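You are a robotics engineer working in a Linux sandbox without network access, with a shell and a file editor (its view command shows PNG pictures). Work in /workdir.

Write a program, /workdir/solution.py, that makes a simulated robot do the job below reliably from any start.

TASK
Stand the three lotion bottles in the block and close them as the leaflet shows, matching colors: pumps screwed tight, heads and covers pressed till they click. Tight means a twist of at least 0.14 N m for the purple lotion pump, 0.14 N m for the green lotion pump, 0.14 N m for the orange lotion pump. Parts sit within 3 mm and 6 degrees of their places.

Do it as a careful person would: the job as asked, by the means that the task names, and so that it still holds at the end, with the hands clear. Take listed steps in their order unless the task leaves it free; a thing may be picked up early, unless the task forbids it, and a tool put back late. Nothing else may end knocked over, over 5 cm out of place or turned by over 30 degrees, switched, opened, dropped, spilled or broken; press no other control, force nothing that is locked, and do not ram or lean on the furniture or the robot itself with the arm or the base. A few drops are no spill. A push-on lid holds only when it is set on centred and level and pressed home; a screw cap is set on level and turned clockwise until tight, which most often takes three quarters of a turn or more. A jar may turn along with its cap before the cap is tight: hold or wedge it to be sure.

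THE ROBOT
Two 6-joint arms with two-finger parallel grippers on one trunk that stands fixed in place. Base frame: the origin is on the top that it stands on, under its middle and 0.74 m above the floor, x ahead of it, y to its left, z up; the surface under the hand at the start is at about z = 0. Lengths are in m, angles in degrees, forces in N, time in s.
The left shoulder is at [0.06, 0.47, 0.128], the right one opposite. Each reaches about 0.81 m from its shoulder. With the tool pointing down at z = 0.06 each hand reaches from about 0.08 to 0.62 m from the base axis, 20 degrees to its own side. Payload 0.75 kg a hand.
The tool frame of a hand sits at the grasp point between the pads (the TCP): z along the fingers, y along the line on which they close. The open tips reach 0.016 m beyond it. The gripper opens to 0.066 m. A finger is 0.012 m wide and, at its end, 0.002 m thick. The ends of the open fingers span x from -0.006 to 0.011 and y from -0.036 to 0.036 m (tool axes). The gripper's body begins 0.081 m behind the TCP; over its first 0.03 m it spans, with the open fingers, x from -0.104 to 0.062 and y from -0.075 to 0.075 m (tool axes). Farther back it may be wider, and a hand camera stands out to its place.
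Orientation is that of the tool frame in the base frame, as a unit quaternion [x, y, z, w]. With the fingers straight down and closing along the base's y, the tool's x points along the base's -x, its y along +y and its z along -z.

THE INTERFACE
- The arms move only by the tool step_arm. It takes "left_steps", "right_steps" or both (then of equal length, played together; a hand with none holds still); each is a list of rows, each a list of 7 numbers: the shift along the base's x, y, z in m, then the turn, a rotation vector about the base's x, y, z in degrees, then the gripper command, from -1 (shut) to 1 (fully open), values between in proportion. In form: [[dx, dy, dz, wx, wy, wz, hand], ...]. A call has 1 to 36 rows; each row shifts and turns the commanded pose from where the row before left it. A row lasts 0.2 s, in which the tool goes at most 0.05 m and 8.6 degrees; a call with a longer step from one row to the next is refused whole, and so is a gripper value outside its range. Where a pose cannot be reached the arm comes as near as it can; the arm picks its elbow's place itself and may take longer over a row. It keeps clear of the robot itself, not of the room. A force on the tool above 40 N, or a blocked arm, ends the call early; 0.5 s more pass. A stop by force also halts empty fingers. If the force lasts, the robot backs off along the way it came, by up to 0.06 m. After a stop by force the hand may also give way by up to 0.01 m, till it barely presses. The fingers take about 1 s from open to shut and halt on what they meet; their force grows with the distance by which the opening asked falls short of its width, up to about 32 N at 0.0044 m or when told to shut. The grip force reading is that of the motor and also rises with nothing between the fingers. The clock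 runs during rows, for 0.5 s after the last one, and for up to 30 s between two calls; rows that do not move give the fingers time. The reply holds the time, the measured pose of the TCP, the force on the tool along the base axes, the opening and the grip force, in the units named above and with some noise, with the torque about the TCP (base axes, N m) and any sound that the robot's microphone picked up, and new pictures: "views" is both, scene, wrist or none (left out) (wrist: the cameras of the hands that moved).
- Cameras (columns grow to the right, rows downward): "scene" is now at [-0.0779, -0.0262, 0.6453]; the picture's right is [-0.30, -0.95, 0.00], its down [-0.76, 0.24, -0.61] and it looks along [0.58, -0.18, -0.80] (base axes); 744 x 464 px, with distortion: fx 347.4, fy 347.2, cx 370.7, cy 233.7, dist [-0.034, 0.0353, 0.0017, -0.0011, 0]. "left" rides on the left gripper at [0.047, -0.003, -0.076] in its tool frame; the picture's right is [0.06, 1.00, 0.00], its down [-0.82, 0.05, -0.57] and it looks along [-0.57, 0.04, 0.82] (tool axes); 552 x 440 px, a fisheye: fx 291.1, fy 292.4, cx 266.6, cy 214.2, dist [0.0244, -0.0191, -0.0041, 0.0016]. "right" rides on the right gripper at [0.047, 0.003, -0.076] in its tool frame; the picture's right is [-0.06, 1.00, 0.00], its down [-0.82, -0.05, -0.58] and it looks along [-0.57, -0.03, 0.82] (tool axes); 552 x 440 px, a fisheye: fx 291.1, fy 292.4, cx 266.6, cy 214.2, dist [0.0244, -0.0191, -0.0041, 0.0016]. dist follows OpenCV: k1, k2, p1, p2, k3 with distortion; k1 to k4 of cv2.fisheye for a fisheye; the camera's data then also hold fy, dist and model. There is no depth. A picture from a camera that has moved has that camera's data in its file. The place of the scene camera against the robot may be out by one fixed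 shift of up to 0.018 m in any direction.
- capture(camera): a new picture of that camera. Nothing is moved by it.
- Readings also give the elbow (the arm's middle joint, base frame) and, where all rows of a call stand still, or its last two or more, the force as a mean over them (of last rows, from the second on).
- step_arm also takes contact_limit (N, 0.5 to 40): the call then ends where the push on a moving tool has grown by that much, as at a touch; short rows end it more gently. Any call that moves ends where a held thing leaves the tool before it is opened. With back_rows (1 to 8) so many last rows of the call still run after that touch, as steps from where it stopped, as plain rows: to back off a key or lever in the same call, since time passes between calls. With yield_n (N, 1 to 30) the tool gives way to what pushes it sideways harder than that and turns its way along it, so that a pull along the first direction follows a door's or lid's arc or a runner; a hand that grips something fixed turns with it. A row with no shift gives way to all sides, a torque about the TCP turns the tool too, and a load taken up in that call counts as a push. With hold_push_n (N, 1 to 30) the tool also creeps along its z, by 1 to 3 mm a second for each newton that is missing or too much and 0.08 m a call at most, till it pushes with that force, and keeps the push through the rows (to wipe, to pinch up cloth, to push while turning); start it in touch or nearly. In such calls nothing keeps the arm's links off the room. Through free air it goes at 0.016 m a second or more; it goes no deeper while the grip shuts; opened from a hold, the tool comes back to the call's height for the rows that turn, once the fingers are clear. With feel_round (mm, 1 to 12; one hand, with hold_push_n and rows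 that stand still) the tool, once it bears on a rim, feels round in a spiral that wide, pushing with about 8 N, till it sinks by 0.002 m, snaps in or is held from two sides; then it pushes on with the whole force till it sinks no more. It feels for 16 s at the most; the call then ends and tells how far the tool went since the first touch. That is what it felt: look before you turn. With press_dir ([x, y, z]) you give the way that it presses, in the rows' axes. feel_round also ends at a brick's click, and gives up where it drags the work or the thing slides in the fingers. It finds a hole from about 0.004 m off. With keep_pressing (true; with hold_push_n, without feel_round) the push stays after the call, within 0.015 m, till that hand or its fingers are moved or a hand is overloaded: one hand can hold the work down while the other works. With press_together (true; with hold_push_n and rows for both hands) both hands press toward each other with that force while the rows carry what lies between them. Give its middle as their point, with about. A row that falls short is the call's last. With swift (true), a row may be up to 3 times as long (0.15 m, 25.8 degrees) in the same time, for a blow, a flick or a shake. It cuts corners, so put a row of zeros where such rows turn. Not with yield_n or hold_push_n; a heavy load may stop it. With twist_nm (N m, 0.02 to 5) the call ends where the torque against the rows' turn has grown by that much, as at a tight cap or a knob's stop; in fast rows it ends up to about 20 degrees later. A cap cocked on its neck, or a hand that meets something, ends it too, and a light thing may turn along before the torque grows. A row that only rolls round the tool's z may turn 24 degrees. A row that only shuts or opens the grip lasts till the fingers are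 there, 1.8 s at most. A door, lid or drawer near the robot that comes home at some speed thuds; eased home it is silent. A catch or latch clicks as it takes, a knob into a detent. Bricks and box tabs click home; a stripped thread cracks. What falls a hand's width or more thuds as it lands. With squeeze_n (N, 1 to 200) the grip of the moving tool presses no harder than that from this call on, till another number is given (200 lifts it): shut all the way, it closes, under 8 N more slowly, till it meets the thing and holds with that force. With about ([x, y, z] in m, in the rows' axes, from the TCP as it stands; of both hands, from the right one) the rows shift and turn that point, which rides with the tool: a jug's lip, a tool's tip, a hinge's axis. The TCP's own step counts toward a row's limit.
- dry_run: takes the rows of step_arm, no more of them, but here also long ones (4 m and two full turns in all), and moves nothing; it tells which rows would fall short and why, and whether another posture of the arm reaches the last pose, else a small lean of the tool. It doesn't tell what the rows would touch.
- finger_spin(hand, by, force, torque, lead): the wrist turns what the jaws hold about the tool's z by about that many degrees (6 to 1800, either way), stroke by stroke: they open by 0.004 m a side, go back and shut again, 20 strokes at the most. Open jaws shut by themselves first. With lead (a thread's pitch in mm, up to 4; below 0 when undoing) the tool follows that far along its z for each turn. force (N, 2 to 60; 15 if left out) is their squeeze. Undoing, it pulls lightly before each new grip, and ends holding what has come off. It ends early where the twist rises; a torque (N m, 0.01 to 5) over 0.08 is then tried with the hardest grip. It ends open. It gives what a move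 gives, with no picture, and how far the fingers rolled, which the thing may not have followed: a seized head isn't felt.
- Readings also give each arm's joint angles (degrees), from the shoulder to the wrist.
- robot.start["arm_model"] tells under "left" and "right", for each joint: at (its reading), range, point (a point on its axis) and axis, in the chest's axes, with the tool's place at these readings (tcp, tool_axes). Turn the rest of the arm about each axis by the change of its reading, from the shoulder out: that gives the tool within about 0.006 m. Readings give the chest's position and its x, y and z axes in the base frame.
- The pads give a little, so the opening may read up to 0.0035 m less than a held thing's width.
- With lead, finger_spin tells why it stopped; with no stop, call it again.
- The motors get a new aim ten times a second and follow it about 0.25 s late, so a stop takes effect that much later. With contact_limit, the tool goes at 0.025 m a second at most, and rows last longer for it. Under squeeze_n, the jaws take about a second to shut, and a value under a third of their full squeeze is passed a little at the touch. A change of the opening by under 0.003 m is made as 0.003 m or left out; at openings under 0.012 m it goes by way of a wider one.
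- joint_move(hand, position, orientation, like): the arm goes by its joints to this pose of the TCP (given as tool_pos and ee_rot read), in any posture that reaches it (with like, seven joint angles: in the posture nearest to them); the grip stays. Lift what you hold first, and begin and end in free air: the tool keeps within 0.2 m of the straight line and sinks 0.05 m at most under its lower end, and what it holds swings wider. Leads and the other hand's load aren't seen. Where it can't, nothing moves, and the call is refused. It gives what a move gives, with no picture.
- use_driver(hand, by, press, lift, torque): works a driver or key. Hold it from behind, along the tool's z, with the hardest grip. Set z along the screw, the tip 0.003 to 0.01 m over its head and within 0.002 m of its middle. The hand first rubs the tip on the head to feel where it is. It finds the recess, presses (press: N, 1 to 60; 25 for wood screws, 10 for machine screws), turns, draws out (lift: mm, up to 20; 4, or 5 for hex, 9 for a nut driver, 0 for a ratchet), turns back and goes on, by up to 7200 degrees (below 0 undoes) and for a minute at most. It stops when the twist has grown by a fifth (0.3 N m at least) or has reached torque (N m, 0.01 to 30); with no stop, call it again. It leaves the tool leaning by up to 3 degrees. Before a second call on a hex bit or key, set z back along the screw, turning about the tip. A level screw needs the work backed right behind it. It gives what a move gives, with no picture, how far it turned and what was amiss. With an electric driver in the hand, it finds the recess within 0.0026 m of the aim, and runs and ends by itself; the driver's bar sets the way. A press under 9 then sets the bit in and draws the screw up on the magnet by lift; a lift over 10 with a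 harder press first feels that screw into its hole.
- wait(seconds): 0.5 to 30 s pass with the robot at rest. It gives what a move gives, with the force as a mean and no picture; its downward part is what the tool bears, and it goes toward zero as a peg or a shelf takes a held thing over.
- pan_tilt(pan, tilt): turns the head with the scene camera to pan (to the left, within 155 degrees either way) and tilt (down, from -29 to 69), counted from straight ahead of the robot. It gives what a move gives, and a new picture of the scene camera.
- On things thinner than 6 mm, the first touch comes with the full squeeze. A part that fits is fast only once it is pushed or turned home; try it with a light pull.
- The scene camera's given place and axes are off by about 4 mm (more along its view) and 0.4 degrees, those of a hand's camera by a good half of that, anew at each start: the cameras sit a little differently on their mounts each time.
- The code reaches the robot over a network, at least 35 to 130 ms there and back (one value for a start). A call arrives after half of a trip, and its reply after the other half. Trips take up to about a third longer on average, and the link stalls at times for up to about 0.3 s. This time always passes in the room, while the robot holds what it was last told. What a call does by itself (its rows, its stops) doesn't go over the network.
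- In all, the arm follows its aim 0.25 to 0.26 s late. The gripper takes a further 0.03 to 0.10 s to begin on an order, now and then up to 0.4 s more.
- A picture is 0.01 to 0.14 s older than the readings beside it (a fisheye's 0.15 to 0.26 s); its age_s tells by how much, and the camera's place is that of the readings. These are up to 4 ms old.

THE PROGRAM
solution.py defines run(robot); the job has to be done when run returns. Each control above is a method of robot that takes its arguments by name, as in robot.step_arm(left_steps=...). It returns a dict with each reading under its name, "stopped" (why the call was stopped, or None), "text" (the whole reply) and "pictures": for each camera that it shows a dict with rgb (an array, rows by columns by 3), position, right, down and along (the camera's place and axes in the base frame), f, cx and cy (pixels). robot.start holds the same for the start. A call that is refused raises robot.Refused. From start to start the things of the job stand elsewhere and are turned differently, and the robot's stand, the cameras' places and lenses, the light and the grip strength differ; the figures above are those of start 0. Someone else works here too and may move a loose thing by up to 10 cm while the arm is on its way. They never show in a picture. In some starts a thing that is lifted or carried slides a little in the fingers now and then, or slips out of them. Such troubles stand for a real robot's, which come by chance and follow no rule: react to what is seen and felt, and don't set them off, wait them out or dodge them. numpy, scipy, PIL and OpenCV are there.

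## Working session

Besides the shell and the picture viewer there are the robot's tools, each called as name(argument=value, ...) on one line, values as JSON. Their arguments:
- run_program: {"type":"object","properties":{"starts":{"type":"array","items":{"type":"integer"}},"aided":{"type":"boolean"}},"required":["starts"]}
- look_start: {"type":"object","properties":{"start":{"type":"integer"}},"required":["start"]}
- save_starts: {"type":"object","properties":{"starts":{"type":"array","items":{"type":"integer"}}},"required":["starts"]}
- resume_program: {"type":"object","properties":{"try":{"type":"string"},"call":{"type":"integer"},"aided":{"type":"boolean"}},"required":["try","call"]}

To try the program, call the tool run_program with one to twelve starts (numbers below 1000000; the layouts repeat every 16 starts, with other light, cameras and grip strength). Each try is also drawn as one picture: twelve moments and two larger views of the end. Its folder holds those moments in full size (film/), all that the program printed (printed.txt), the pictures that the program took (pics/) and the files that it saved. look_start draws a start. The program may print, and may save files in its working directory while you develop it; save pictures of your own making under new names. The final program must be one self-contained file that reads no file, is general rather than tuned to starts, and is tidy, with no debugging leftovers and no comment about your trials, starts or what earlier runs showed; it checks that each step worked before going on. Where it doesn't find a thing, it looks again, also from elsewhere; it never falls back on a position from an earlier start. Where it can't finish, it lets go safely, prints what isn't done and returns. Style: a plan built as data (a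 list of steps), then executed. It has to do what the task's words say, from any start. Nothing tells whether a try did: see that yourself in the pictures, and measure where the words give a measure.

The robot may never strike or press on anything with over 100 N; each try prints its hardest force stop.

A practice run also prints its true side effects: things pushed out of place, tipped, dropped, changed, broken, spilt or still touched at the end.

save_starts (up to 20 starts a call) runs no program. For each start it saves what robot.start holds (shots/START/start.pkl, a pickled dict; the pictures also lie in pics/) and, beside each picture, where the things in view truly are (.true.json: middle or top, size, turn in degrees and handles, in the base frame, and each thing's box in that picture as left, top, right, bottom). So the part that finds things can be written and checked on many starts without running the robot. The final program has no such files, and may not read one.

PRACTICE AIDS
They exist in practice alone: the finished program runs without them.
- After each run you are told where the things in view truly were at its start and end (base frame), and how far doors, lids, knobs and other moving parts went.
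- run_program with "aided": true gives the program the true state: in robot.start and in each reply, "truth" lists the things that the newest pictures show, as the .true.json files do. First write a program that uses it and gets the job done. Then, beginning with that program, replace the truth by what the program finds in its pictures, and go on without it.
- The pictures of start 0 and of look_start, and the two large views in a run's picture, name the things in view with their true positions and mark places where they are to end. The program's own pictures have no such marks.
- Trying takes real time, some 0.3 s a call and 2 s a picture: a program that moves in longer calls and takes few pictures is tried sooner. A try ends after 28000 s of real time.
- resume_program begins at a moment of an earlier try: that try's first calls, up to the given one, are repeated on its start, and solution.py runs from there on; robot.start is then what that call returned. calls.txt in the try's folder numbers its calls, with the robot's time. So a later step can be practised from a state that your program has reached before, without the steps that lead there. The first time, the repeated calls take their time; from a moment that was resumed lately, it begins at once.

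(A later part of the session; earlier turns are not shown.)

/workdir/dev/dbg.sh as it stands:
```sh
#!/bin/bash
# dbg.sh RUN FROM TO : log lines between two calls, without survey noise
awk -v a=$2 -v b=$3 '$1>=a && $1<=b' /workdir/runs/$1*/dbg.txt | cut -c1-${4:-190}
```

```bash
cd /workdir && cat src/a_math.py src/b_camera.py
```

```text
"""Stands three lotion bottles in their block and closes them with pump, head and cover."""
import contextlib
import functools
import itertools
from dataclasses import dataclass

import cv2
import numpy as np
from scipy import ndimage
from scipy.spatial.transform import Rotation

# ---------------------------------------------------------------- poses (4 x 4 matrices; m, rad)

DEG = np.pi / 180
X, Y, Z = np.eye(3)


def rot(vector):
    return cv2.Rodrigues(np.asarray(vector, float))[0]


def rotvec(matrix):
    return Rotation.from_matrix(matrix).as_rotvec()


def pose(place=(0, 0, 0), turn=None):
    T = np.eye(4)
    T[:3, 3] = place
    if turn is not None:
        T[:3, :3] = turn
    return T


def inv(T):
    return pose(-T[:3, 3] @ T[:3, :3], T[:3, :3].T)


def carry(T, points):
    return np.asarray(points, float) @ T[:3, :3].T + T[:3, 3]


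def carry_each(T, point):
    return T[..., :3, :3] @ point + T[..., :3, 3]


def shifted(T, by):
    return pose(T[:3, 3] + by, T[:3, :3])


def nudged(T, twist):
    """T turned about its own origin by twist[:3] and shifted by twist[3:], in outer axes."""
    return pose(T[:3, 3] + twist[3:], rot(twist[:3]) @ T[:3, :3])


def twist_between(A, B):
    return np.r_[rotvec(B[:3, :3] @ A[:3, :3].T), B[:3, 3] - A[:3, 3]]


def norm(v):
    return np.sqrt(np.einsum("...i,...i", v, v))


def unit(v):
    return v / (norm(v)[..., None] + 1e-12)


def wrap(angle):
    return (angle + np.pi) % (2 * np.pi) - np.pi


def turn_onto(a, b):
    """The shortest rotation that takes direction a to direction b."""
    axis = np.cross(a, b)
    if norm(axis) < 1e-9:
        axis = np.cross(a, X if abs(a[0]) < 0.9 else Y) * 1e-9
    return rot(unit(axis * 1e6) * np.arctan2(norm(axis), a @ b))


def downward(yaw, lean=0.0):
    """Tool axes with the fingers down, leaning by `lean` toward the heading `yaw`."""
    return rot(Z * yaw) @ rot(Y * (np.pi - lean))


# ---------------------------------------------------------------- arm kinematics

HANDS = ("left", "right")
SIDE = {"left": -1.0, "right": 1.0}
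SHOULDER = {h: np.array([0.06, -0.47 * s, 0.1279]) for h, s in SIDE.items()}
UPPER_ARM, FOREARM, HAND_LENGTH = np.hypot(0.3, 0.06), 0.3, 0.1997
CRANK = np.arctan2(0.06, 0.3)


def chain(hand, q):
    """Shoulder, elbow and wrist, the six joint axes and the tool pose at joint angles q."""
    s = SIDE[hand]
    waist = rot(Z * s * q[0])
    forearm = waist @ rot(Y * (q[1] + q[2]))
    rolled = forearm @ rot(Z * s * q[3])
    tool = rolled @ rot(Y * q[4]) @ rot(Z * s * q[5])
    elbow = SHOULDER[hand] + UPPER_ARM * waist @ [np.sin(q[1] + CRANK), 0, np.cos(q[1] + CRANK)]
    wrist = elbow + FOREARM * forearm[:, 2]
    points = np.array([SHOULDER[hand], SHOULDER[hand], elbow, wrist, wrist, wrist])
    axes = np.array([s * Z, waist[:, 1], waist[:, 1], s * forearm[:, 2], rolled[:, 1], s * tool[:, 2]])
    return points, axes, pose(wrist + HAND_LENGTH * tool[:, 2], tool)


def forward(hand, q):
    return chain(hand, q)[2]


def jacobian(hand, q):
    """Rows: the tool's turn, then its shift, for each joint (columns)."""
    points, axes, T = chain(hand, q)
    return np.c_[axes, np.cross(axes, T[:3, 3] - points)].T


def inverse(hand, T, flipped=False):
    """Joint angles for one tool pose or a stack of them; NaN where out of reach."""
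    s = SIDE[hand]
    R = T[..., :3, :3]
    w = T[..., :3, 3] - HAND_LENGTH * R[..., 2] - SHOULDER[hand]
    d = np.where(norm(w) < UPPER_ARM + FOREARM - 1e-4, np.maximum(norm(w), 0.01), np.nan)
    heading = np.arctan2(w[..., 1], w[..., 0])
    slope = np.arctan2(norm(w[..., :2]), w[..., 2])
    upper = slope - np.arccos((UPPER_ARM ** 2 + d * d - FOREARM ** 2) / (2 * UPPER_ARM * d)) - CRANK
    fore = slope + np.arccos((FOREARM ** 2 + d * d - UPPER_ARM ** 2) / (2 * FOREARM * d))
    ch, sh, cf, sf = np.cos(heading), np.sin(heading), np.cos(fore), np.sin(fore)
    back = np.stack([ch * cf, sh * cf, -sf, -sh, ch, 0 * ch, ch * sf, sh * sf, cf], -1)
    M = back.reshape(R.shape) @ R
    k = -1.0 if flipped else 1.0
    return np.stack([s * heading, upper, fore - upper,
                     s * np.arctan2(k * M[..., 1, 2], k * M[..., 0, 2]),
                     k * np.arccos(np.clip(M[..., 2, 2], -1, 1)),
                     s * np.arctan2(k * M[..., 2, 1], -k * M[..., 2, 0])], -1)


def inverse_near(hand, T, like):
    both = [inverse(hand, T, flipped) for flipped in (False, True)]
    return min(both, key=lambda q: np.abs(q - like).sum())


# ---------------------------------------------------------------- solids

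@dataclass
class Solid:
    """A box, or a cylinder along its z, given by its pose and half sizes."""
    T: np.ndarray
    half: np.ndarray
    round: bool = False
    colour: str = None

    def placed(self, T, colour=None):
        return Solid(T @ self.T, self.half, self.round, colour)

    def distance(self, points):
        p = np.abs((points - self.T[:3, 3]) @ self.T[:3, :3])
        if self.round:
            d = [norm(p[..., :2]) - self.half[0], p[..., 2] - self.half[2]]
        else:
            d = [p[..., i] - self.half[i] for i in range(3)]
        return np.sqrt(sum(np.maximum(x, 0) ** 2 for x in d)) + np.minimum(functools.reduce(np.maximum, d), 0)

    def hides(self, eye, points):
        """Which sight lines from the eye to the points pass through the solid."""
        a = (eye - self.T[:3, 3]) @ self.T[:3, :3]
        d = (points - eye) @ self.T[:3, :3] + 1e-12
        half = self.half - 0.0004
        near, far = (-half * np.sign(d) - a) / d, (half * np.sign(d) - a) / d
        if self.round:
            square = (d[:, :2] ** 2).sum(1)
            middle = -d[:, :2] @ a[:2] / square
            reach = middle ** 2 - (a[:2] @ a[:2] - half[0] ** 2) / square
            reach = np.sign(reach) * np.sqrt(np.abs(reach))
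            near[:, :2], far[:, :2] = (middle - reach)[:, None], (middle + reach)[:, None]
        near, far = near.max(1), far.min(1)
        return (near < far) & (far > 0) & (near < 1)


def box(middle, half):
    return Solid(pose(middle), np.array(half, float))


def cylinder(radius, low, high):
    return Solid(pose((0, 0, (low + high) / 2)), np.array([radius, radius, (high - low) / 2]), True)


def in_the_way(solids, eye, middle, radius):
    """The solids that may hide something within the radius of a point."""
    line = np.linspace(middle, eye, int(norm(eye - middle) / 0.01) + 2)
    return [s for s in solids if s.distance(line).min() < radius + 0.005]


# ---------------------------------------------------------------- pictures

COLOURS = ("purple", "green", "orange")
HUES = {"purple": (264, 16, (0.10, 0.22, 0.30, 0.38)), "green": (138, 20, (0.10, 0.18, 0.24, 0.33)),
        "orange": (27, 8, (0.12, 0.25, 0.48, 0.60))}
FINGER_SECTIONS = ((0.016, -0.002, 0.008, 0.0, 0.003), (0.0, -0.006, 0.011, 0.001, 0.010),
                   (-0.025, -0.016, 0.018, 0.003, 0.021), (-0.040, -0.022, 0.022, 0.004, 0.026),
                   (-0.048, -0.026, 0.029, 0.005, 0.028), (-0.058, -0.027, 0.026, 0.005, 0.029),
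                   (-0.075, -0.026, 0.022, 0.005, 0.040))


def sample(image, uv):
    """Bilinear lookup at an array of pixel positions."""
    flat = uv.reshape(-1, 2).astype(np.float32)
    padded = np.vstack([flat, np.zeros((256 - len(flat) % 256, 2), np.float32)]).reshape(-1, 256, 2)
    values = cv2.remap(image, padded, None, cv2.INTER_LINEAR, borderMode=cv2.BORDER_REPLICATE)
    return values.reshape((-1,) + image.shape[2:])[:len(flat)].reshape(uv.shape[:-1] + image.shape[2:])


def ramp(value, low, high):
    return np.clip((value - low) / (high - low), 0, 1)


class View:
    """A picture with its lens and the camera's pose T."""

    def __init__(self, camera, picture, q=None):
        self.camera, self.q = camera, q
        self.fisheye, self.dist = picture["model"] == "fisheye", picture["dist"]
        self.focal = np.array([picture["f"], picture["fy"]])
        self.centre = np.array([picture["cx"], picture["cy"]])
        u, _, vt = np.linalg.svd(np.array([picture["right"], picture["down"], picture["along"]], float).T)
        self.T = self.read = pose(picture["position"], u @ vt)
        self.image = cv2.GaussianBlur(picture["rgb"].astype(np.float32), (0, 0), 0.7)
        self.usable = np.zeros(self.image.shape[:2], bool)
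        self.usable[4:-4, 4:-4] = True
        if self.fisheye:
            rows, columns = np.indices(self.usable.shape)
            self.usable &= np.hypot(columns - self.centre[0], rows - self.centre[1]) < 1.04 * self.focal[0]
        self.framed, self.screens = self.usable.copy(), []

    @property
    def eye(self):
        return self.T[:3, 3]

    def lens(self, p):
        """Pixels of points given in the camera's axes."""
        d = self.dist
        if self.fisheye:
            r = np.hypot(p[..., 0], p[..., 1]) + 1e-12
            angle = np.arctan2(r, p[..., 2])
            a2 = np.minimum(angle * angle, 2.0)
            xy = p[..., :2] * (angle * (1 + a2 * (d[0] + a2 * (d[1] + a2 * (d[2] + a2 * d[3])))) / r)[..., None]
        else:
            xy = np.clip(p[..., :2] / np.maximum(p[..., 2:], 1e-6), -3, 3)
            r2 = (xy * xy).sum(-1, keepdims=True)
            skew = np.array([d[3], d[2]])
            xy = xy * (1 + r2 * (d[0] + r2 * (d[1] + r2 * d[4])) + 2 * (xy @ skew)[..., None]) + r2 * skew
        return xy * self.focal + self.centre

    def project(self, points):
        return self.lens((points - self.eye) @ self.T[:3, :3])

    def pixels_per_metre(self, point):
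        return self.focal[0] / norm(point - self.eye)

    def at(self, image, uv):
        rows, columns = image.shape[:2]
        return image[np.clip(uv[..., 1] + 0.5, 0, rows - 1).astype(int),
                     np.clip(uv[..., 0] + 0.5, 0, columns - 1).astype(int)]

    def sees(self, points, solids=()):
        seen = self.at(self.usable, self.project(points))
        for solid in (*self.screens, *solids):
            seen[seen] = ~solid.hides(self.eye, points[seen])
        return seen

    def gradient(self, points, normals):
        """How far each point's image moves along its image normal per metre of shift."""
        moved = self.project(points[:, None] + 1e-5 * np.eye(3)) - self.project(points)[:, None]
        return (moved * normals[:, None]).sum(2) / 1e-5

    def mask_fingers(self, tool, width):
        mask = np.zeros(self.usable.shape, np.uint8)
        for side in (-1, 1):
            rings = np.array([[[x, side * (width / 2 + y), z] for x in np.linspace(x0, x1, 5) for y in (y0, y1)]
                              for z, x0, x1, y0, y1 in FINGER_SECTIONS])
            uv = self.project(carry(tool, rings)).astype(np.int32)
            for pair in zip(uv, uv[1:]):
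                cv2.fillConvexPoly(mask, cv2.convexHull(np.vstack(pair)), 1)
        gap = cv2.distanceTransform(1 - mask, cv2.DIST_L2, 3)
        black = (self.image.max(2) < 60) & (np.ptp(self.image, 2) < 14) & (gap < 22)
        dark = cv2.dilate(black.astype(np.uint8), np.ones((5, 5)))
        self.usable = self.framed & (gap > 5) & (dark == 0)

    def find_colours(self, white):
        """Per pixel and colour: how surely it belongs to a thing of that colour, 0 to 255."""
        self.white = white.astype(np.float32)
        hue, saturation, value = cv2.split(cv2.cvtColor(self.image / self.white, cv2.COLOR_RGB2HSV))
        saturation = saturation * value / (value + 3)
        self.tint = {}
        for colour, (middle, span, levels) in HUES.items():
            fit = ramp(np.abs(hue - middle), span + 12, span) * np.interp(saturation, levels, (0, 0.3, 0.3, 1))
            self.tint[colour] = (255 * fit).astype(np.uint8)

    def tint_at(self, colour, uv):
        return sample(self.tint[colour], uv) / 255.0


def edge_offsets(view, uv, normals, reach, weigh):
    """The strongest edge on each search line: its offset in pixels and its strength."""
    steps = np.arange(-reach - 1, reach + 1.01, 0.5)
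    line = uv[:, None] + steps[:, None] * normals[:, None]
    along = 1.2 * normals[:, None, ::-1] * [1, -1]
    profile = (sample(view.image, line - along) + sample(view.image, line) + sample(view.image, line + along)) / 3
    change, steps, line = profile[:, 2:] - profile[:, :-2], steps[1:-1], line[:, 1:-1]
    size = norm(change) / np.sqrt(3)
    score = np.zeros_like(size)
    score[:, 1:-1] = (size[:, 1:-1] >= size[:, :-2]) & (size[:, 1:-1] > size[:, 2:])
    score *= weigh(line, change, size) * np.exp(-0.5 * (steps / (0.8 * reach)) ** 2)
    rows, best = np.arange(len(uv)), np.clip(score.argmax(1), 1, len(steps) - 2)
    a, b, c = (size[rows, best + k] for k in (-1, 0, 1))
    offsets = steps[best] + 0.5 * np.clip(0.5 * (a - c) / (a - 2 * b + c - 1e-9), -0.5, 0.5)
    return offsets, score[rows, best] * np.exp(0.5 * (steps[best] / (0.8 * reach)) ** 2)
```

```bash
cd /workdir && cat src/c_fixtures.py; cat dev/notes.py dev/tail.py
```

```text
# ---------------------------------------------------------------- block, board, rack and leaflet

TABLE = box((0.3, 0, -0.1), (1, 1, 0.1003))
BOARD_TOP, BOARD_HALF = 0.010, (0.1592, 0.3292)
POCKET_FLOOR, POCKET_TOP, POCKET_INNER, POCKET_OUTER = 0.0207, 0.0445, 0.02175, 0.0296
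POCKETS = {colour: np.array([0.0082, y, POCKET_FLOOR]) for colour, y in zip(COLOURS, (0.085, 0.0, -0.085))}
PATCH_X, PATCH_HALF = -0.0358, (0.009, 0.026)
RACK_TOP = 0.0766
LEAFLET = pose(turn=rot(Y * 26.8 * DEG)) @ pose((0, 0, 0.1485))


def outline_edges(T, half, step, polarity, far_side_only=False):
    """Samples of a rectangle's edges: point, tangent, outward, polarity (+1: brighter outside), flag."""
    rows = []
    for axis, sign in itertools.product((0, 1), (-1, 1)):
        out, tangent = sign * T[:3, axis], T[:3, 1 - axis]
        n = max(2, round(2 * half[1 - axis] / step))
        for s in (np.arange(n) + 0.5) / n * 2 - 1:
            point = T[:3, 3] + out * half[axis] + tangent * s * (half[1 - axis] - 0.002)
            rows.append([*point, *tangent, *out, polarity, far_side_only])
    return np.array(rows, float)


def block_model():
    edges = [outline_edges(pose((0, 0, POCKET_FLOOR)), (0.0496, 0.1318), 0.008, 0)]
    solids = [box((0, 0, 0.015), (0.0496, 0.1318, 0.0057))]
    wall, rise = (POCKET_OUTER - POCKET_INNER) / 2, (POCKET_TOP - POCKET_FLOOR) / 2
    for floor in POCKETS.values():
        edges += [outline_edges(pose(floor + 2 * rise * Z), [POCKET_OUTER] * 2, 0.005, 1, True),
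                  outline_edges(pose(floor), [POCKET_OUTER] * 2, 0.005, 1),
                  outline_edges(pose(floor), [POCKET_INNER] * 2, 0.005, -1),
                  outline_edges(pose((PATCH_X, *floor[1:])), PATCH_HALF, 0.005, 0)]
        for way in (X, -X, Y, -Y):
            half = np.where(way != 0, wall, [POCKET_OUTER, POCKET_OUTER, rise])
            solids.append(box(floor + way * (POCKET_INNER + wall) + rise * Z, half))
    return np.vstack(edges), solids


FIXTURES = {
    "block": block_model(),
    "board": (outline_edges(pose((0, 0, BOARD_TOP)), BOARD_HALF, 0.012, -1),
              [box((0, 0, 0.0004), (*BOARD_HALF, BOARD_TOP))]),
    "rack": (np.vstack([outline_edges(pose((0, 0, RACK_TOP)), (0.115, 0.022), 0.008, 0),
                        outline_edges(pose((0, 0, BOARD_TOP + 0.002)), (0.115, 0.030), 0.012, 0)]),
             [box((0, 0, RACK_TOP - 0.002), (0.115, 0.022, 0.002)), box((0, 0, 0.011), (0.115, 0.030, 0.0015)),
              box((0.1135, 0, 0.043), (0.002, 0.022, 0.033)), box((-0.1135, 0, 0.043), (0.002, 0.022, 0.033))]),
    "leaflet": (outline_edges(LEAFLET @ pose(turn=rot(Y * 90 * DEG)), (0.1485, 0.21), 0.02, -1),
                [Solid(LEAFLET @ pose((0.02, 0, 0)), np.array([0.022, 0.21, 0.15]))]),
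}


def flat_pose(place):
    return pose((place[0], place[1], 0), rot(Z * place[2]))


def place_edges(edges, T):
    turned = (edges[:, :9].reshape(-1, 3, 3) @ T[:3, :3].T).reshape(-1, 9)
    return np.c_[turned[:, :3] + T[:3, 3], turned[:, 3:], edges[:, 9:]]


def image_normals(view, edges):
    uv = view.project(edges[:, :3])
    normals = unit(view.project(edges[:, :3] + 5e-4 * edges[:, 3:6]) - uv)[:, ::-1] * [-1, 1]
    outward = view.project(edges[:, :3] + 5e-4 * edges[:, 6:9]) - uv
    return uv, normals * np.where((outward * normals).sum(1) < 0, -1, 1)[:, None]


def edge_maps(view, size, bins=16):
    """Per direction of rising brightness: how near each pixel is to such an edge."""
    grey = np.sqrt(view.image.mean(2))
    gx, gy = cv2.Sobel(grey, -1, 1, 0) / 8, cv2.Sobel(grey, -1, 0, 1) / 8
    strength, angle = np.minimum(np.hypot(gx, gy) / 0.35, 1) * view.usable, np.arctan2(gy, gx)
    maps = []
    for k in range(bins):
        near = (strength * np.maximum(np.cos(angle - 2 * np.pi * k / bins), 0) ** 12).astype(np.float32)
        near = cv2.GaussianBlur(cv2.dilate(near, np.ones((size, size))), (0, 0), size / 2)
        maps.append((near - 0.6 * cv2.blur(near, (41, 41))) * view.usable)
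    return np.array(maps)


def edge_support(view, maps, uv, normals, polarity):
    bins = len(maps)
    k = np.round(np.arctan2(normals[..., 1], normals[..., 0]) * bins / (2 * np.pi)).astype(int)
    rows = np.clip(uv[..., 1] + 0.5, 0, maps.shape[1] - 1).astype(int)
    columns = np.clip(uv[..., 0] + 0.5, 0, maps.shape[2] - 1).astype(int)
    rising, falling = maps[k % bins, rows, columns], maps[(k + bins // 2) % bins, rows, columns]
    return np.where(polarity > 0, rising, np.where(polarity < 0, falling, np.maximum(rising, falling)))


def search_fixture(view, name, taken=()):
    """The likeliest places (x, y, yaw) of a fixture in an overview picture, best first."""
    maps, edges, cache = edge_maps(view, 3), FIXTURES[name][0][::2], {}
    cell = 0.005
    margin = int(norm(edges[:, :2]).max() / cell) + 2
    xs, ys = np.arange(0.1, 0.66, cell), np.arange(-0.4, 0.4, cell)
    grid = np.stack(np.meshgrid(xs[0] + cell * np.arange(-margin, len(xs) + margin),
                                ys[0] + cell * np.arange(-margin, len(ys) + margin), indexing="ij"), -1)

    def level(z):
        return np.dstack([grid, np.full(grid.shape[:2], z)])

    def support(edge):
        """How well the picture shows such an edge at each cell of the grid."""
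        key = tuple(edge[2:10].round(3))
        if key not in cache:
            rows = np.tile(edge[:9], (grid.size // 2, 1))
            rows[:, :3] = level(edge[2]).reshape(-1, 3)
            found = edge_support(view, maps, *image_normals(view, rows), edge[9])
            found[found > 0] *= view.sees(rows[found > 0, :3], taken)
            cache[key] = found.reshape(grid.shape[:2]).astype(np.float32)
        return cache[key]

    def window(image, offset):
        i, j = np.round(offset[:2] / cell).astype(int) + margin
        return image[i:i + len(xs), j:j + len(ys)]

    patches = {c: view.tint_at(c, view.project(level(POCKET_FLOOR))) for c in COLOURS if name == "block"}
    yaws = np.arange(*{"block": (-180, 180, 3), "leaflet": (-21, 22, 2)}.get(name, (-90, 90, 2))) * DEG
    scores = np.zeros((len(yaws), len(xs), len(ys)), np.float32)
    for score, yaw in zip(scores, yaws):
        T, rounded = flat_pose((0, 0, yaw)), flat_pose((0, 0, round(yaw * 12 / np.pi) * np.pi / 12))
        for edge, alike in zip(place_edges(edges, T), place_edges(edges, rounded)):
            score += window(support(alike), edge) / len(edges)
        for colour, along in itertools.product(patches, (-0.018, 0, 0.018)):
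            score += window(patches[colour], carry(T, [PATCH_X, POCKETS[colour][1] + along, 0])) / 25
    places = []
    for _ in range(5):
        k, i, j = np.unravel_index(scores.argmax(), scores.shape)
        places.append(np.array([xs[i], ys[j], yaws[k]]))
        scores[max(k - 2, 0):k + 3, max(i - 2, 0):i + 3, max(j - 2, 0):j + 3] = -1
    return places


class Calibration:
    """A Kalman filter over the arms' errors and the fixtures' places, fed by edges in pictures.

    Per arm: six joint offsets, a twist of its base and a twist of its camera's mount."""

    ARM = np.r_[np.array([1.5, 1, 1, 4, 3, 4]) * DEG, [0.5 * DEG] * 3, 0.008, 0.008, 0.004,
                [0.25 * DEG] * 3, [0.0025] * 3]
    STRAY = {True: np.repeat([0.08 * DEG, 0.0004], 3), False: np.repeat([1.0 * DEG, 0.014], 3)}
    START = {"left": 0, "right": 18, **{name: 36 + 3 * i for i, name in enumerate(FIXTURES)}}

    def __init__(self):
        self.x = np.zeros(36 + 3 * len(FIXTURES))
        self.P = np.diag(np.r_[self.ARM, self.ARM, np.ones(3 * len(FIXTURES))] ** 2)
        self.found = []
        self.white = {}

    def errors(self, hand, x=None):
        return (self.x if x is None else x)[self.START[hand]:][:18].reshape(3, 6)

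    def base(self, hand, x=None):
        return nudged(pose(SHOULDER[hand]), self.errors(hand, x)[1]) @ pose(-SHOULDER[hand])

    def tool(self, hand, q, x=None):
        return self.base(hand, x) @ forward(hand, q + self.errors(hand, x)[0])

    def joints(self, hand, T):
        return inverse(hand, inv(self.base(hand)) @ T) - self.errors(hand)[0]

    def camera(self, view, x=None):
        if view.camera not in HANDS:
            return view.read
        mount = nudged(np.eye(4), self.errors(view.camera, x)[2])
        return self.tool(view.camera, view.q, x) @ mount @ inv(forward(view.camera, view.q)) @ view.read

    def place(self, name, x=None):
        return flat_pose((self.x if x is None else x)[self.START[name]:])

    def put(self, name, place):
        i = slice(self.START[name], self.START[name] + 3)
        self.x[i], self.P[i], self.P[:, i] = place, 0, 0
        self.P[i, i] = np.diag([0.01, 0.01, 3 * DEG]) ** 2
        self.found = [n for n in self.found if n != name] + [name]

    def loosen(self, name, shift, turn):
        i = slice(self.START[name], self.START[name] + 3)
        self.P[i, i] += np.diag([shift, shift, turn]) ** 2

    def drift(self, hand):
        """Allows for the play in an arm's joints, and for nudges to block and rack, between two pictures."""
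        joints = self.START[hand] + np.arange(6)
        self.P[joints, joints] += (0.02 * DEG) ** 2
        for name in ("block", "rack"):
            self.loosen(name, 0.0003, 0.1 * DEG)

    def solids(self, names=None, x=None):
        return [s.placed(self.place(n, x)) for n in self.found if names is None or n in names
                for s in FIXTURES[n][1]]

    def visible_edges(self, view, x, others):
        """Edge samples in view; the last column holds their fixture's index in the state."""
        names = [n for n in self.found if n != "leaflet"]
        edges = np.vstack([np.insert(place_edges(FIXTURES[n][0], self.place(n, x)), 11, self.START[n], 1)
                           for n in names])
        facing = ((edges[:, :3] - view.eye) * edges[:, 6:9]).sum(1) < 0
        edges = edges[view.sees(edges[:, :3]) & ~(facing & (edges[:, 10] > 0))]
        return edges[view.sees(edges[:, :3], self.solids(names, x) + list(others))]

    def camera_jacobian(self, view, x):
        """Twist of the camera per unit of each state and of the picture's own stray twist."""
        J = np.c_[np.zeros((6, len(self.x))), np.eye(6)]
        if view.camera in HANDS:
            T = self.camera(view, x)
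            for i in self.START[view.camera] + np.arange(18):
                J[:, i] = twist_between(T, self.camera(view, x + 1e-5 * (np.arange(len(x)) == i))) / 1e-5
        return J

    def guesses(self, view, others):
        """Twists of a poorly known camera under which the fixtures' edges line up best."""
        edges = self.visible_edges(view, self.x, others)[::2]
        steps = np.arange(-10.5, 10.6, 1.5) * DEG
        turns = np.array([w for w in itertools.product(steps, repeat=3) if norm(np.array(w)) < 11 * DEG])
        R = Rotation.from_rotvec(turns).as_matrix()
        pivot = carry(view.T, [0, 0.08, -0.07])
        eyes = pivot + R @ (view.eye - pivot)
        uv = view.lens((edges[:, :3] - eyes[:, None]) @ (R @ view.T[:3, :3]))
        normals = image_normals(view, edges)[1]
        scores = edge_support(view, edge_maps(view, 5), uv, normals, edges[:, 9]).sum(1)
        for _ in range(4):
            i = scores.argmax()
            scores[norm(turns - turns[i]) < 2.7 * DEG] = -np.inf
            yield np.r_[turns[i], eyes[i] - view.eye]

    def align(self, view, guess, reaches, others):
        """Iterated update from one picture: state, covariance, edges and whether each was met."""
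        n = len(self.x)
        prior = np.r_[self.x, np.zeros(6)]
        weight = np.diag(np.r_[np.zeros(n), self.STRAY[view.camera in HANDS] ** -2])
        weight[:n, :n] = np.linalg.inv(self.P)
        x, H, met = np.r_[self.x, guess], weight, np.zeros(0, bool)
        for reach in reaches:
            view.T = nudged(self.camera(view, x), x[n:])
            edges = self.visible_edges(view, x, others)
            if len(edges) < 12:
                return prior, self.P, edges, np.zeros(len(edges), bool)

            def weigh(line, change, size):
                wrong = change.sum(2) * edges[:, 9:10] < 0
                return np.minimum(size * np.where(wrong, 0.1, 1), 25) * view.at(view.usable, line)

            uv, normals = image_normals(view, edges)
            offsets, strength = edge_offsets(view, uv, normals, reach, weigh)
            g, index = view.gradient(edges[:, :3], normals), edges[:, 11].astype(int)
            J = -np.c_[np.cross(edges[:, :3] - view.eye, g), g] @ self.camera_jacobian(view, x)
            rows = np.arange(len(edges))
            J[rows, index], J[rows, index + 1] = g[:, 0], g[:, 1]
            J[rows, index + 2] = g[:, 1] * (edges[:, 0] - x[index]) - g[:, 0] * (edges[:, 1] - x[index + 1])
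            step = np.zeros(n + 6)
            for _ in range(3):
                miss = offsets - J @ step
                w = (strength > 4) * np.minimum(strength / 15, 1) / (1 + (miss / (0.3 * reach)) ** 2) ** 2
                w = w / (0.6 * reach) ** 2
                H = J.T @ (J * w[:, None]) + weight
                step += np.linalg.solve(H, J.T @ (w * miss) - weight @ (x + step - prior))
            x, met = x + step, (strength > 4) & (np.abs(offsets - J @ step) < 1)
        view.T = nudged(self.camera(view, x), x[n:])
        return x, np.linalg.inv(H)[:n, :n], edges, met

    def update(self, view, others=(), keep=True):
        """Sets the view's pose from the fixtures in it. Returns the share of edges met, per fixture."""
        view.T = self.camera(view)
        J = self.camera_jacobian(view, self.x)[:, :len(self.x)]
        doubt = np.sqrt(np.trace((J @ self.P @ J.T)[:3, :3]))
        if doubt > 1.2 * DEG and len(self.visible_edges(view, self.x, others)) > 24:
            tries = [self.align(view, g, (8, 6, 4, 3, 2, 2), others) for g in list(self.guesses(view, others))]
        else:
            wide = view.camera not in HANDS or doubt > 0.4 * DEG
            tries = [self.align(view, np.zeros(6), (8, 6, 4, 3, 2, 2) if wide else (4, 3, 2), others)]
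        x, P, edges, met = max(tries, key=lambda t: t[3].sum())
        view.aligned = met.sum() >= 30 and met.mean() > 0.4
        view.T = nudged(self.camera(view, x), x[-6:]) if view.aligned else self.camera(view)
        if view.aligned and keep:
            self.x, self.P = x[:-6], (P + P.T) / 2
        return {n: met[edges[:, 11] == self.START[n]] for n in self.found}

    def balance(self, view):
        """Finds the view's colours, taking the board as white."""
        pixels = view.image[::4, ::4][view.usable[::4, ::4]]
        if "board" in self.found:
            grid = np.array(list(itertools.product(np.linspace(-1, 1, 20), np.linspace(-1, 1, 40), [0])))
            points = carry(self.place("board"), grid * [*BOARD_HALF, 0] * 0.95 + BOARD_TOP * Z)
            pixels = sample(view.image, view.project(points[view.sees(points)]))
        pixels = pixels[(pixels.min(1) > 90) & (pixels.max(1) < 250) & (pixels.min(1) > 0.7 * pixels.max(1))]
        if len(pixels) > 60:
            self.white[view.camera] = np.median(pixels / pixels.mean(1, keepdims=True), 0)
        view.find_colours(self.white.get(view.camera, np.ones(3)))

    def confirm_fixture(self, view, name):
        """Whether the overview shows a known fixture about where it was."""
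        if name not in self.found or name == "leaflet":
            return name in self.found
        if name != "board":
            self.loosen(name, 0.002, DEG)
        return self.update(view, keep=False)[name].mean() > 0.45

    def find_fixture(self, view, name):
        """Searches the overview for a fixture; the candidate whose edges are met best wins."""
        taken = self.solids(["block"]) if name == "rack" else []
        x, P, T, best = self.x.copy(), self.P.copy(), view.T, None
        for place in search_fixture(view, name, taken):
            self.x, self.P = x.copy(), P.copy()
            self.put(name, place)
            if name == "leaflet":
                return True
            met = self.update(view)[name]
            if view.aligned and (best is None or met.sum() > 1.1 * best[0]):
                best = met.sum(), self.x, self.P, view.T
        _, self.x, self.P, view.T = best or (0, x, P, T)
        if best is None:
            self.found.remove(name)
        return best is not None



def install_notes(out, count, keep=None):
    import builtins
    def f(v, k=1e3): return "[" + " ".join("%.1f" % x for x in np.asarray(v) * k) + "]"
    def tw(A, B): t = twist_between(A, B); return f(t[3:]) + f(t[:3], 1 / DEG)
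    def say(*a): builtins.print(count(), *a, file=out)
    def note(self, what, part, *a):
        if keep: keep(self, what, part, *a)
        t = "t%.0f" % self.link.state["time"]
        if what == "step": say(t, "=====", a[0], part)
        elif what in ("refit", "confirm"): say(what, part, "q%.2f" % a[1], tw(part.T, a[0]))
        elif what == "found": say(what, part, "q%.2f m%.1f" % (a[1], a[2]), f(part.middle), "tilt %.0f" % (np.arccos(min(part.T[2, 2], 1)) / DEG))
        elif what == "hold": R = pose(turn=self.hold.arm.pose[:3, :3].T); say(what, part, "q%.2f" % a[1], "tool axes", tw(R @ a[2], R @ a[0]), "w%.1f" % (self.hold.arm.width * 1e3))
        else:
            r = a[3]; h = [h for h in HANDS if norm(self.arms[h].pose[:3, 3] - a[0][:3, 3]) < .03][0]
            say(t, what, part, "%.0f" % a[1], tw(a[2], a[0]), "F", r[h + "_force"], "T", r[h + "_torque"], "heard", r.get("heard"), "|", str(r["stopped"])[:150])
    Job.note = note
    def wrapm(cls, name, after):
        old = getattr(cls, "_" + name, None) or getattr(cls, name); setattr(cls, "_" + name, old)
        def g(self, *a, **k):
            n = count()
            try: r = old(self, *a, **k)
            except Trouble as e:
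                say("   trouble in", name, ":", e); raise
            after(self, r, count() - n, *a, **k); return r
        setattr(cls, name, g)
    L = lambda T: "%.0f" % (np.sign(-T[2, 0]) * np.arccos(min(1, -T[2, 2])) / DEG)
    wrapm(Arm, "settle", lambda s, r, n, T, *a, **k: say("   settle", n, tw(T, s.pose)))
    wrapm(Arm, "move", lambda s, r, n, T, *a, **k: say("   move", tw(T, s.pose), r[s.hand + "_force"]))
    wrapm(Job, "travel", lambda s, r, n, arm, T, *a, **k: say("   travel", arm.hand, f(T[:3, 3]), tw(T, arm.pose)))
    wrapm(Job, "look", lambda s, v, n, arm: say("   look", int(v.aligned), " ".join("%s %d/%d" % (k[:2], m.sum(), len(m)) for k, m in v.met.items() if len(m)), "stray", tw(arm.pose, v.to_arm @ arm.pose)))
    wrapm(Planner, "route", lambda s, r, n, *a, **k: say("route", s.part, r[1].hand, "lean", L(r[1].tool), "w%.0f o%.0f c%.2f" % (r[1].width * 1e3, r[1].opening * 1e3, r[1].cost), "slide" * (len(r[0].way_out) > 1), "-> seat" if r[2].seat else "-> " + f(r[2].T[:3, 3]) + " up%.0f" % r[2].T[2, 2]))
    wrapm(Job, "carry_to", lambda s, r, n, site: say("release lean", L(r[0].tool), "c%.2f" % r[0].cost, "q", f(s.hold.arm.q, 1 / DEG)))
    wrapm(Job, "execute", lambda *a, **k: None); wrapm(Job, "survey", lambda *a, **k: say("##### surveyed"))
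    wrapm(Planner, "stroke", lambda s, r, n, *a: say("strokeplan", r[0], "lean", L(r[1][0]), "count", len(r[1])))


# ---- dev only
import pickle as _pickle, traceback as _tb, time as _time, sys as _sys, zlib as _zlib
_OUT = None
class _Rec:
    def __init__(s, robot):
        s.r = robot; s.Refused = robot.Refused; s.start = robot.start; s.log = [("start", {}, s.strip(robot.start))]
    def strip(s, r):
        r = dict(r); r["pictures"] = {c: {k: v for k, v in p.items() if k != "rgb"} for c, p in (r.get("pictures") or {}).items()}; return r
    def __getattr__(s, name):
        def f(**kw):
            try: r = getattr(s.r, name)(**kw)
            except s.r.Refused as e:
                s.log.append((name, kw, {"refused": str(e)})); raise
            s.log.append((name, kw, s.strip(r)))
            if len(s.log) % 100 == 0: s.save()
            return r
        return f
    def save(s): _pickle.dump(s.log, open("log.pkl", "wb"))
_run = run
def run(robot):
    global _OUT
    rec = _Rec(robot); _OUT = open("dbg.txt", "w", buffering=1)
    cases, raw = [], {}
    count = {c: len([1 for p in [robot.start] if c in p["pictures"]]) for c in ("left", "right", "scene")}
    _init, _fit = View.__init__, fit
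    def init(s, c, p, q=None):
        _init(s, c, p, q); s.key = (c, sum(c in r.get("pictures", {}) for _, _, r in rec.log) - 1); s.picture = {k: v for k, v in p.items() if k != "rgb"}
    View.__init__ = init
    S = lambda l: [(s.T, s.half, s.round, s.colour) for s in l]
    def V(v):
        raw[v.key] = dict(camera=v.camera, picture=v.picture, q=v.q, usable=_zlib.compress(np.packbits(v.usable).tobytes()), white=v.white, screens=S(v.screens)); return v.key, v.T
    def fit2(part, T, vs, solids, prior, *a):
        r = _fit(part, T, vs, solids, prior, *a); f = _sys._getframe(1).f_code.co_name
        if f in ("refit", "confirm") or f == "fit_from" and _sys._getframe(2).f_code.co_name == "check_hold":
            cases.append(dict(call=len(rec.log) - 1, what=f, colour=part.colour, kind=part.kind, T=T, views=[V(v) for v in vs], solids=S(solids), prior=prior, result=r))
        return r
    globals()["fit"] = fit2
    states = []
    def keep(job, what, part, *a):
        if what == "step": states.append((len(rec.log) - 1, a[0], str(part), job.calibration.x.copy(), job.calibration.P.astype(np.float32), [(p.colour, p.kind, p.T, p.done) for p in job.parts.values()]))
    install_notes(_OUT, lambda: len(rec.log) - 1, keep)
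    try: _run(rec)
    except Exception: _tb.print_exc(); _tb.print_exc(file=_OUT)
    finally: rec.save(); _pickle.dump((cases, raw, states), open("cases.pkl", "wb")); print("cpu %.0f calls %d" % (_time.process_time(), len(rec.log)))
```

```bash
cd /workdir/dev && cat fixed.py caselib.py; python3 fixed.py 024_start16:264,267,269,271 024_start19:201,204 023_start0:325,327 024_start25:246,249,295,298 2>&1 | tail -5
```

```text
"""fixed.py RUN:CALL,CALL ... : the same crop between the fingers"""
from caselib import *
ims=[]
for a in sys.argv[1:]:
    run,calls=a.split(':'); d=rundir(run); log=pickle.load(open(d+'/log.pkl','rb'))
    files={c:sorted(glob.glob(d+f'/pics/*_{c}.png'),key=lambda f:int(os.path.basename(f).split('_')[0])) for c in('left','right','scene')}; by={}
    for i,(n,kw,r) in enumerate(log):
        for c in r.get('pictures',{}):
            if files[c]: by[i]=files[c].pop(0)
    for c in calls.split(','):
        im=cv2.resize(cv2.imread(by[int(c)])[105:255,192:342],(255,255),interpolation=cv2.INTER_CUBIC)
        for y in range(0,255,34): im[y,::3]=(0,255,255)
        ims.append(text(im,c))
sheet([ims[i:i+6] for i in range(0,len(ims),6)])
from lib import *
from t19 import draw_part
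import zlib
US=lambda l:[Solid(*s) for s in l]
def rundir(run): return glob.glob(f'/workdir/runs/{run}*')[0]
def load_cases(run):
    d=rundir(run); cases,raw,states=pickle.load(open(d+'/cases.pkl','rb'))
    files={c:sorted(glob.glob(d+f'/pics/*_{c}.png'),key=lambda f:int(os.path.basename(f).split('_')[0])) for c in('left','right','scene')}
    def view(key,T):
        d=raw[key]; v=View(d['camera'],{**d['picture'],'rgb':cv2.imread(files[key[0]][key[1]])[:,:,::-1].copy()},d['q']); v.T=T
        v.usable=np.unpackbits(np.frombuffer(zlib.decompress(d['usable']),np.uint8))[:v.usable.size].reshape(v.usable.shape).astype(bool); v.screens=US(d['screens']); v.find_colours(d['white']); return v
    return cases,view,states
def job_at(run,call):
    """a Job as it stood at the last step that began by this call"""
    d=rundir(run); cases,raw,states=pickle.load(open(d+'/cases.pkl','rb')); log=pickle.load(open(d+'/log.pkl','rb'))
    st=[s for s in states if s[0]<=call][-1]
    class R:
        class Refused(Exception): pass
        start=log[call][2]
    j=Job(R); j.calibration.x,j.calibration.P,j.calibration.found=st[3].copy(),st[4].astype(float),list(FIXTURES)
    for c,k,T,done in st[5]: j.parts[c,k].T,j.parts[c,k].done=T,done
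    return j,st,cases
```

View /workdir/tmp/m1.png

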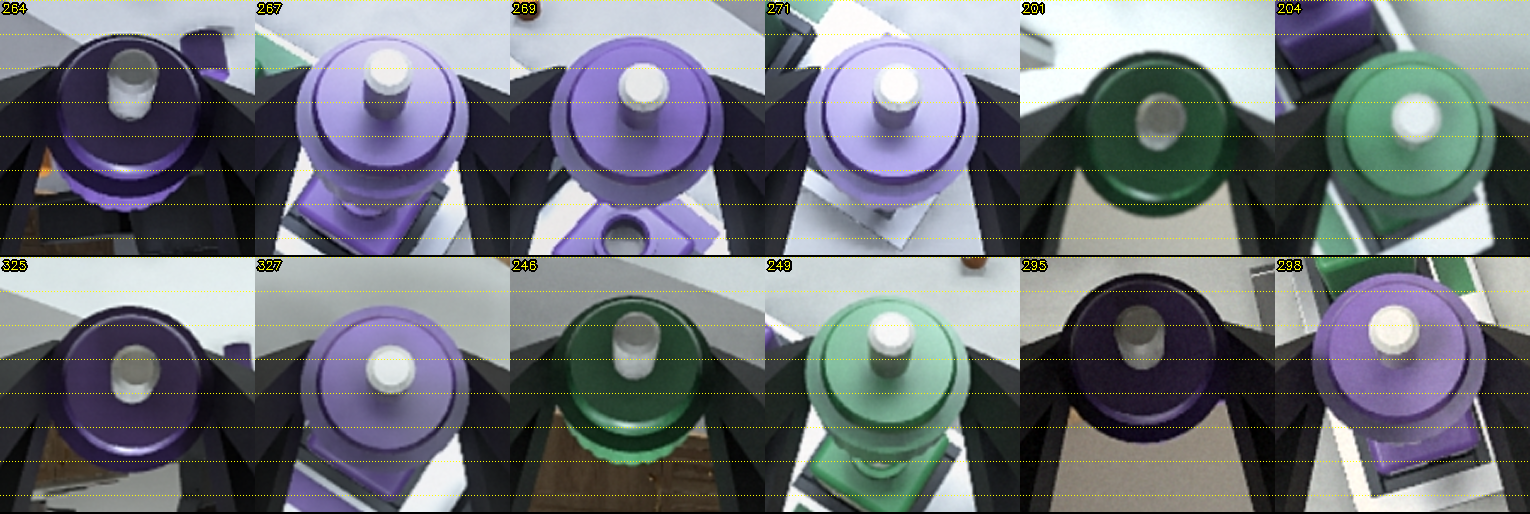

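```bash
cd /workdir && sh dev/dbg.sh 024_start16 245 290 220; cat dev/truth.py
```

```text
245    look 1 bl 70/85 bo 28/28 stray [-0.1 0.0 0.1][-0.0 0.0 0.0]
245 hold purple pump q0.77 tool axes [0.4 -0.0 -0.4][-0.0 -0.3 -0.1] w29.3
245 release lean 22 c0.04 q [72.0 13.4 106.8 -3.9 38.4 18.1]
246    move [-0.7 -0.3 -0.1][0.0 0.1 -0.1] [0.5, 0.6, 0.8]
247    move [-1.7 -1.1 -1.7][-0.3 0.4 0.1] [0.6, 0.8, 1.5]
251    settle 4 [-0.2 -0.0 0.8][-0.0 0.0 0.1]
252    move [0.2 -0.1 0.7][0.2 -0.2 0.2] [1.1, -0.1, 6.5]
254    move [2.0 -0.1 3.3][0.1 -0.2 -0.4] [1.5, 4.3, -0.1]
255    look 1 bl 100/118 bo 32/32 stray [-0.1 0.0 0.1][-0.0 0.0 0.0]
255 refit purple pump q0.81 [9.2 -4.3 0.2][-0.3 0.2 -1.8]
255 route purple pump left lean 46 w30 o48 c0.26  -> seat
256    travel right [300.0 -420.0 250.0] [-0.5 4.3 0.7][0.3 0.3 0.7]
257    travel left [235.7 3.3 69.1] [-2.2 0.4 1.6][0.2 0.6 0.3]
258    look 1 bl 71/93 bo 35/37 ra 2/9 stray [-0.0 0.0 -0.2][0.0 -0.0 -0.0]
258 refit purple pump q0.88 [-0.2 -1.1 0.5][0.5 -0.3 0.4]
259    move [-0.3 0.8 1.1][-0.3 -0.4 -0.2] [-1.4, 3.6, 1.3]
259    settle 0 [-0.3 0.8 1.1][-0.3 -0.4 -0.2]
260    move [2.6 -3.0 1.4][-0.3 -0.4 -0.2] [-1.7, 5.3, 0.5]
261    settle 1 [0.7 -0.4 0.2][-0.2 0.2 0.2]
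263    move [0.4 -0.0 4.9][-0.6 -0.4 -0.1] [0.0, 0.4, -2.5]
264    look 1 bl 46/61 bo 26/26 ra 17/39 stray [0.0 -0.0 -0.1][0.0 -0.0 -0.0]
264 hold purple pump q0.73 tool axes [-0.1 0.2 0.3][0.1 -0.2 0.1] w28.5
266    travel left [366.6 77.0 191.2] [0.4 1.1 1.8][-0.0 0.1 -0.1]
267    look 1 bl 119/128 bo 54/68 ra 61/74 stray [-0.1 -0.1 -0.0][-0.0 -0.0 0.0]
267 hold purple pump q0.30 tool axes [0.1 -0.1 0.1][-0.0 -0.4 -0.0] w28.5
267 hold purple pump q0.49 tool axes [-5.4 -0.0 0.7][-0.0 -10.0 -0.0] w28.5
268    travel left [364.9 76.9 194.7] [-0.7 -1.9 -0.3][0.2 -0.0 0.1]
269    look 1 bl 102/106 bo 41/41 ra 86/98 stray [-0.1 -0.2 -0.0][-0.0 -0.0 0.0]
269 hold purple pump q0.45 tool axes [0.4 0.1 0.0][0.0 0.1 0.0] w28.5
269 hold purple pump q0.64 tool axes [0.7 0.1 8.8][0.0 23.4 -0.0] w28.5
270    travel left [366.3 76.6 203.3] [-0.3 2.0 -4.2][0.6 0.7 0.4]
271    look 1 bl 164/175 bo 48/48 ra 29/40 stray [0.0 -0.1 0.0][-0.0 0.0 0.0]
271 hold purple pump q0.58 tool axes [-0.0 0.1 0.4][0.1 0.3 0.0] w28.5
271 release lean -32 c0.19 q [43.4 36.0 48.9 24.6 104.1 78.2]
271 refit purple bottle q0.03 [0.0 0.0 0.0][-0.0 0.0 0.0]
272    move [0.5 -0.1 -0.2][0.2 0.2 0.2] [7.1, -5.6, 2.2]
273    move [-2.0 -1.3 -6.2][0.4 0.5 -0.0] [-0.6, 0.7, 1.6]
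278    settle 5 [1.0 -0.3 2.1][-0.2 -0.1 -0.4]
279    move [0.4 0.2 0.2][0.0 -0.1 0.1] [5.0, -5.3, 0.3]
282 t761 felt purple pump 0 [-0.0 -0.0 2.1][-1.3 -1.1 1.1] F [8.4, -3.7, 11.1] T [-0.07, 0.09, -0.06] heard None | None
284    move [-2.2 -0.3 2.9][0.2 -0.3 -0.5] [-6.3, 4.9, -1.5]
285    look 1 bl 219/232 bo 52/52 ra 9/15 stray [-0.0 0.1 -0.0][0.0 0.0 0.0]
285 refit purple pump q0.44 [0.0 -0.2 -1.4][0.2 -0.1 -0.0]
285 t766 ===== screw purple pump
285 strokeplan left lean 0 count 33
286    travel left [359.4 73.0 163.5] [3.0 -0.2 -0.4][-0.5 -0.7 0.1]
287    look 1 bl 103/105 bo 52/52 stray [-0.1 0.0 -0.0][0.0 0.0 -0.0]
287 refit purple pump q0.32 [0.4 0.3 0.0][0.0 0.0 0.0]
287    trouble in execute : the purple pump is not where it should be
288    move [-0.3 0.1 -0.6][0.5 0.1 0.0] [-5.2, 7.0, -3.4]
289    travel left [300.0 420.0 250.0] [-0.7 -0.8 1.2][0.1 0.7 0.4]
import sys,pickle,numpy as np
run,a,b=sys.argv[1],int(sys.argv[2]),int(sys.argv[3]); log=pickle.load(open(f'/workdir/runs/{run}/log.pkl','rb')); last={}
for i,(n,kw,r) in enumerate(log[:b+1]):
    for t in r.get('truth') or []:
        c=np.r_[np.array(t['centre'])*1e3,t.get('yaw',0)]; o=last.get(t['name'])
        if o is not None and i>=a and (np.abs(c-o[1])[:3].max()>1.6) and all(w in t['name'] for w in sys.argv[4:]): print(o[0],'->',i,t['name'],o[1].round(),c.round())
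        last[t['name']]=(i,c)
```

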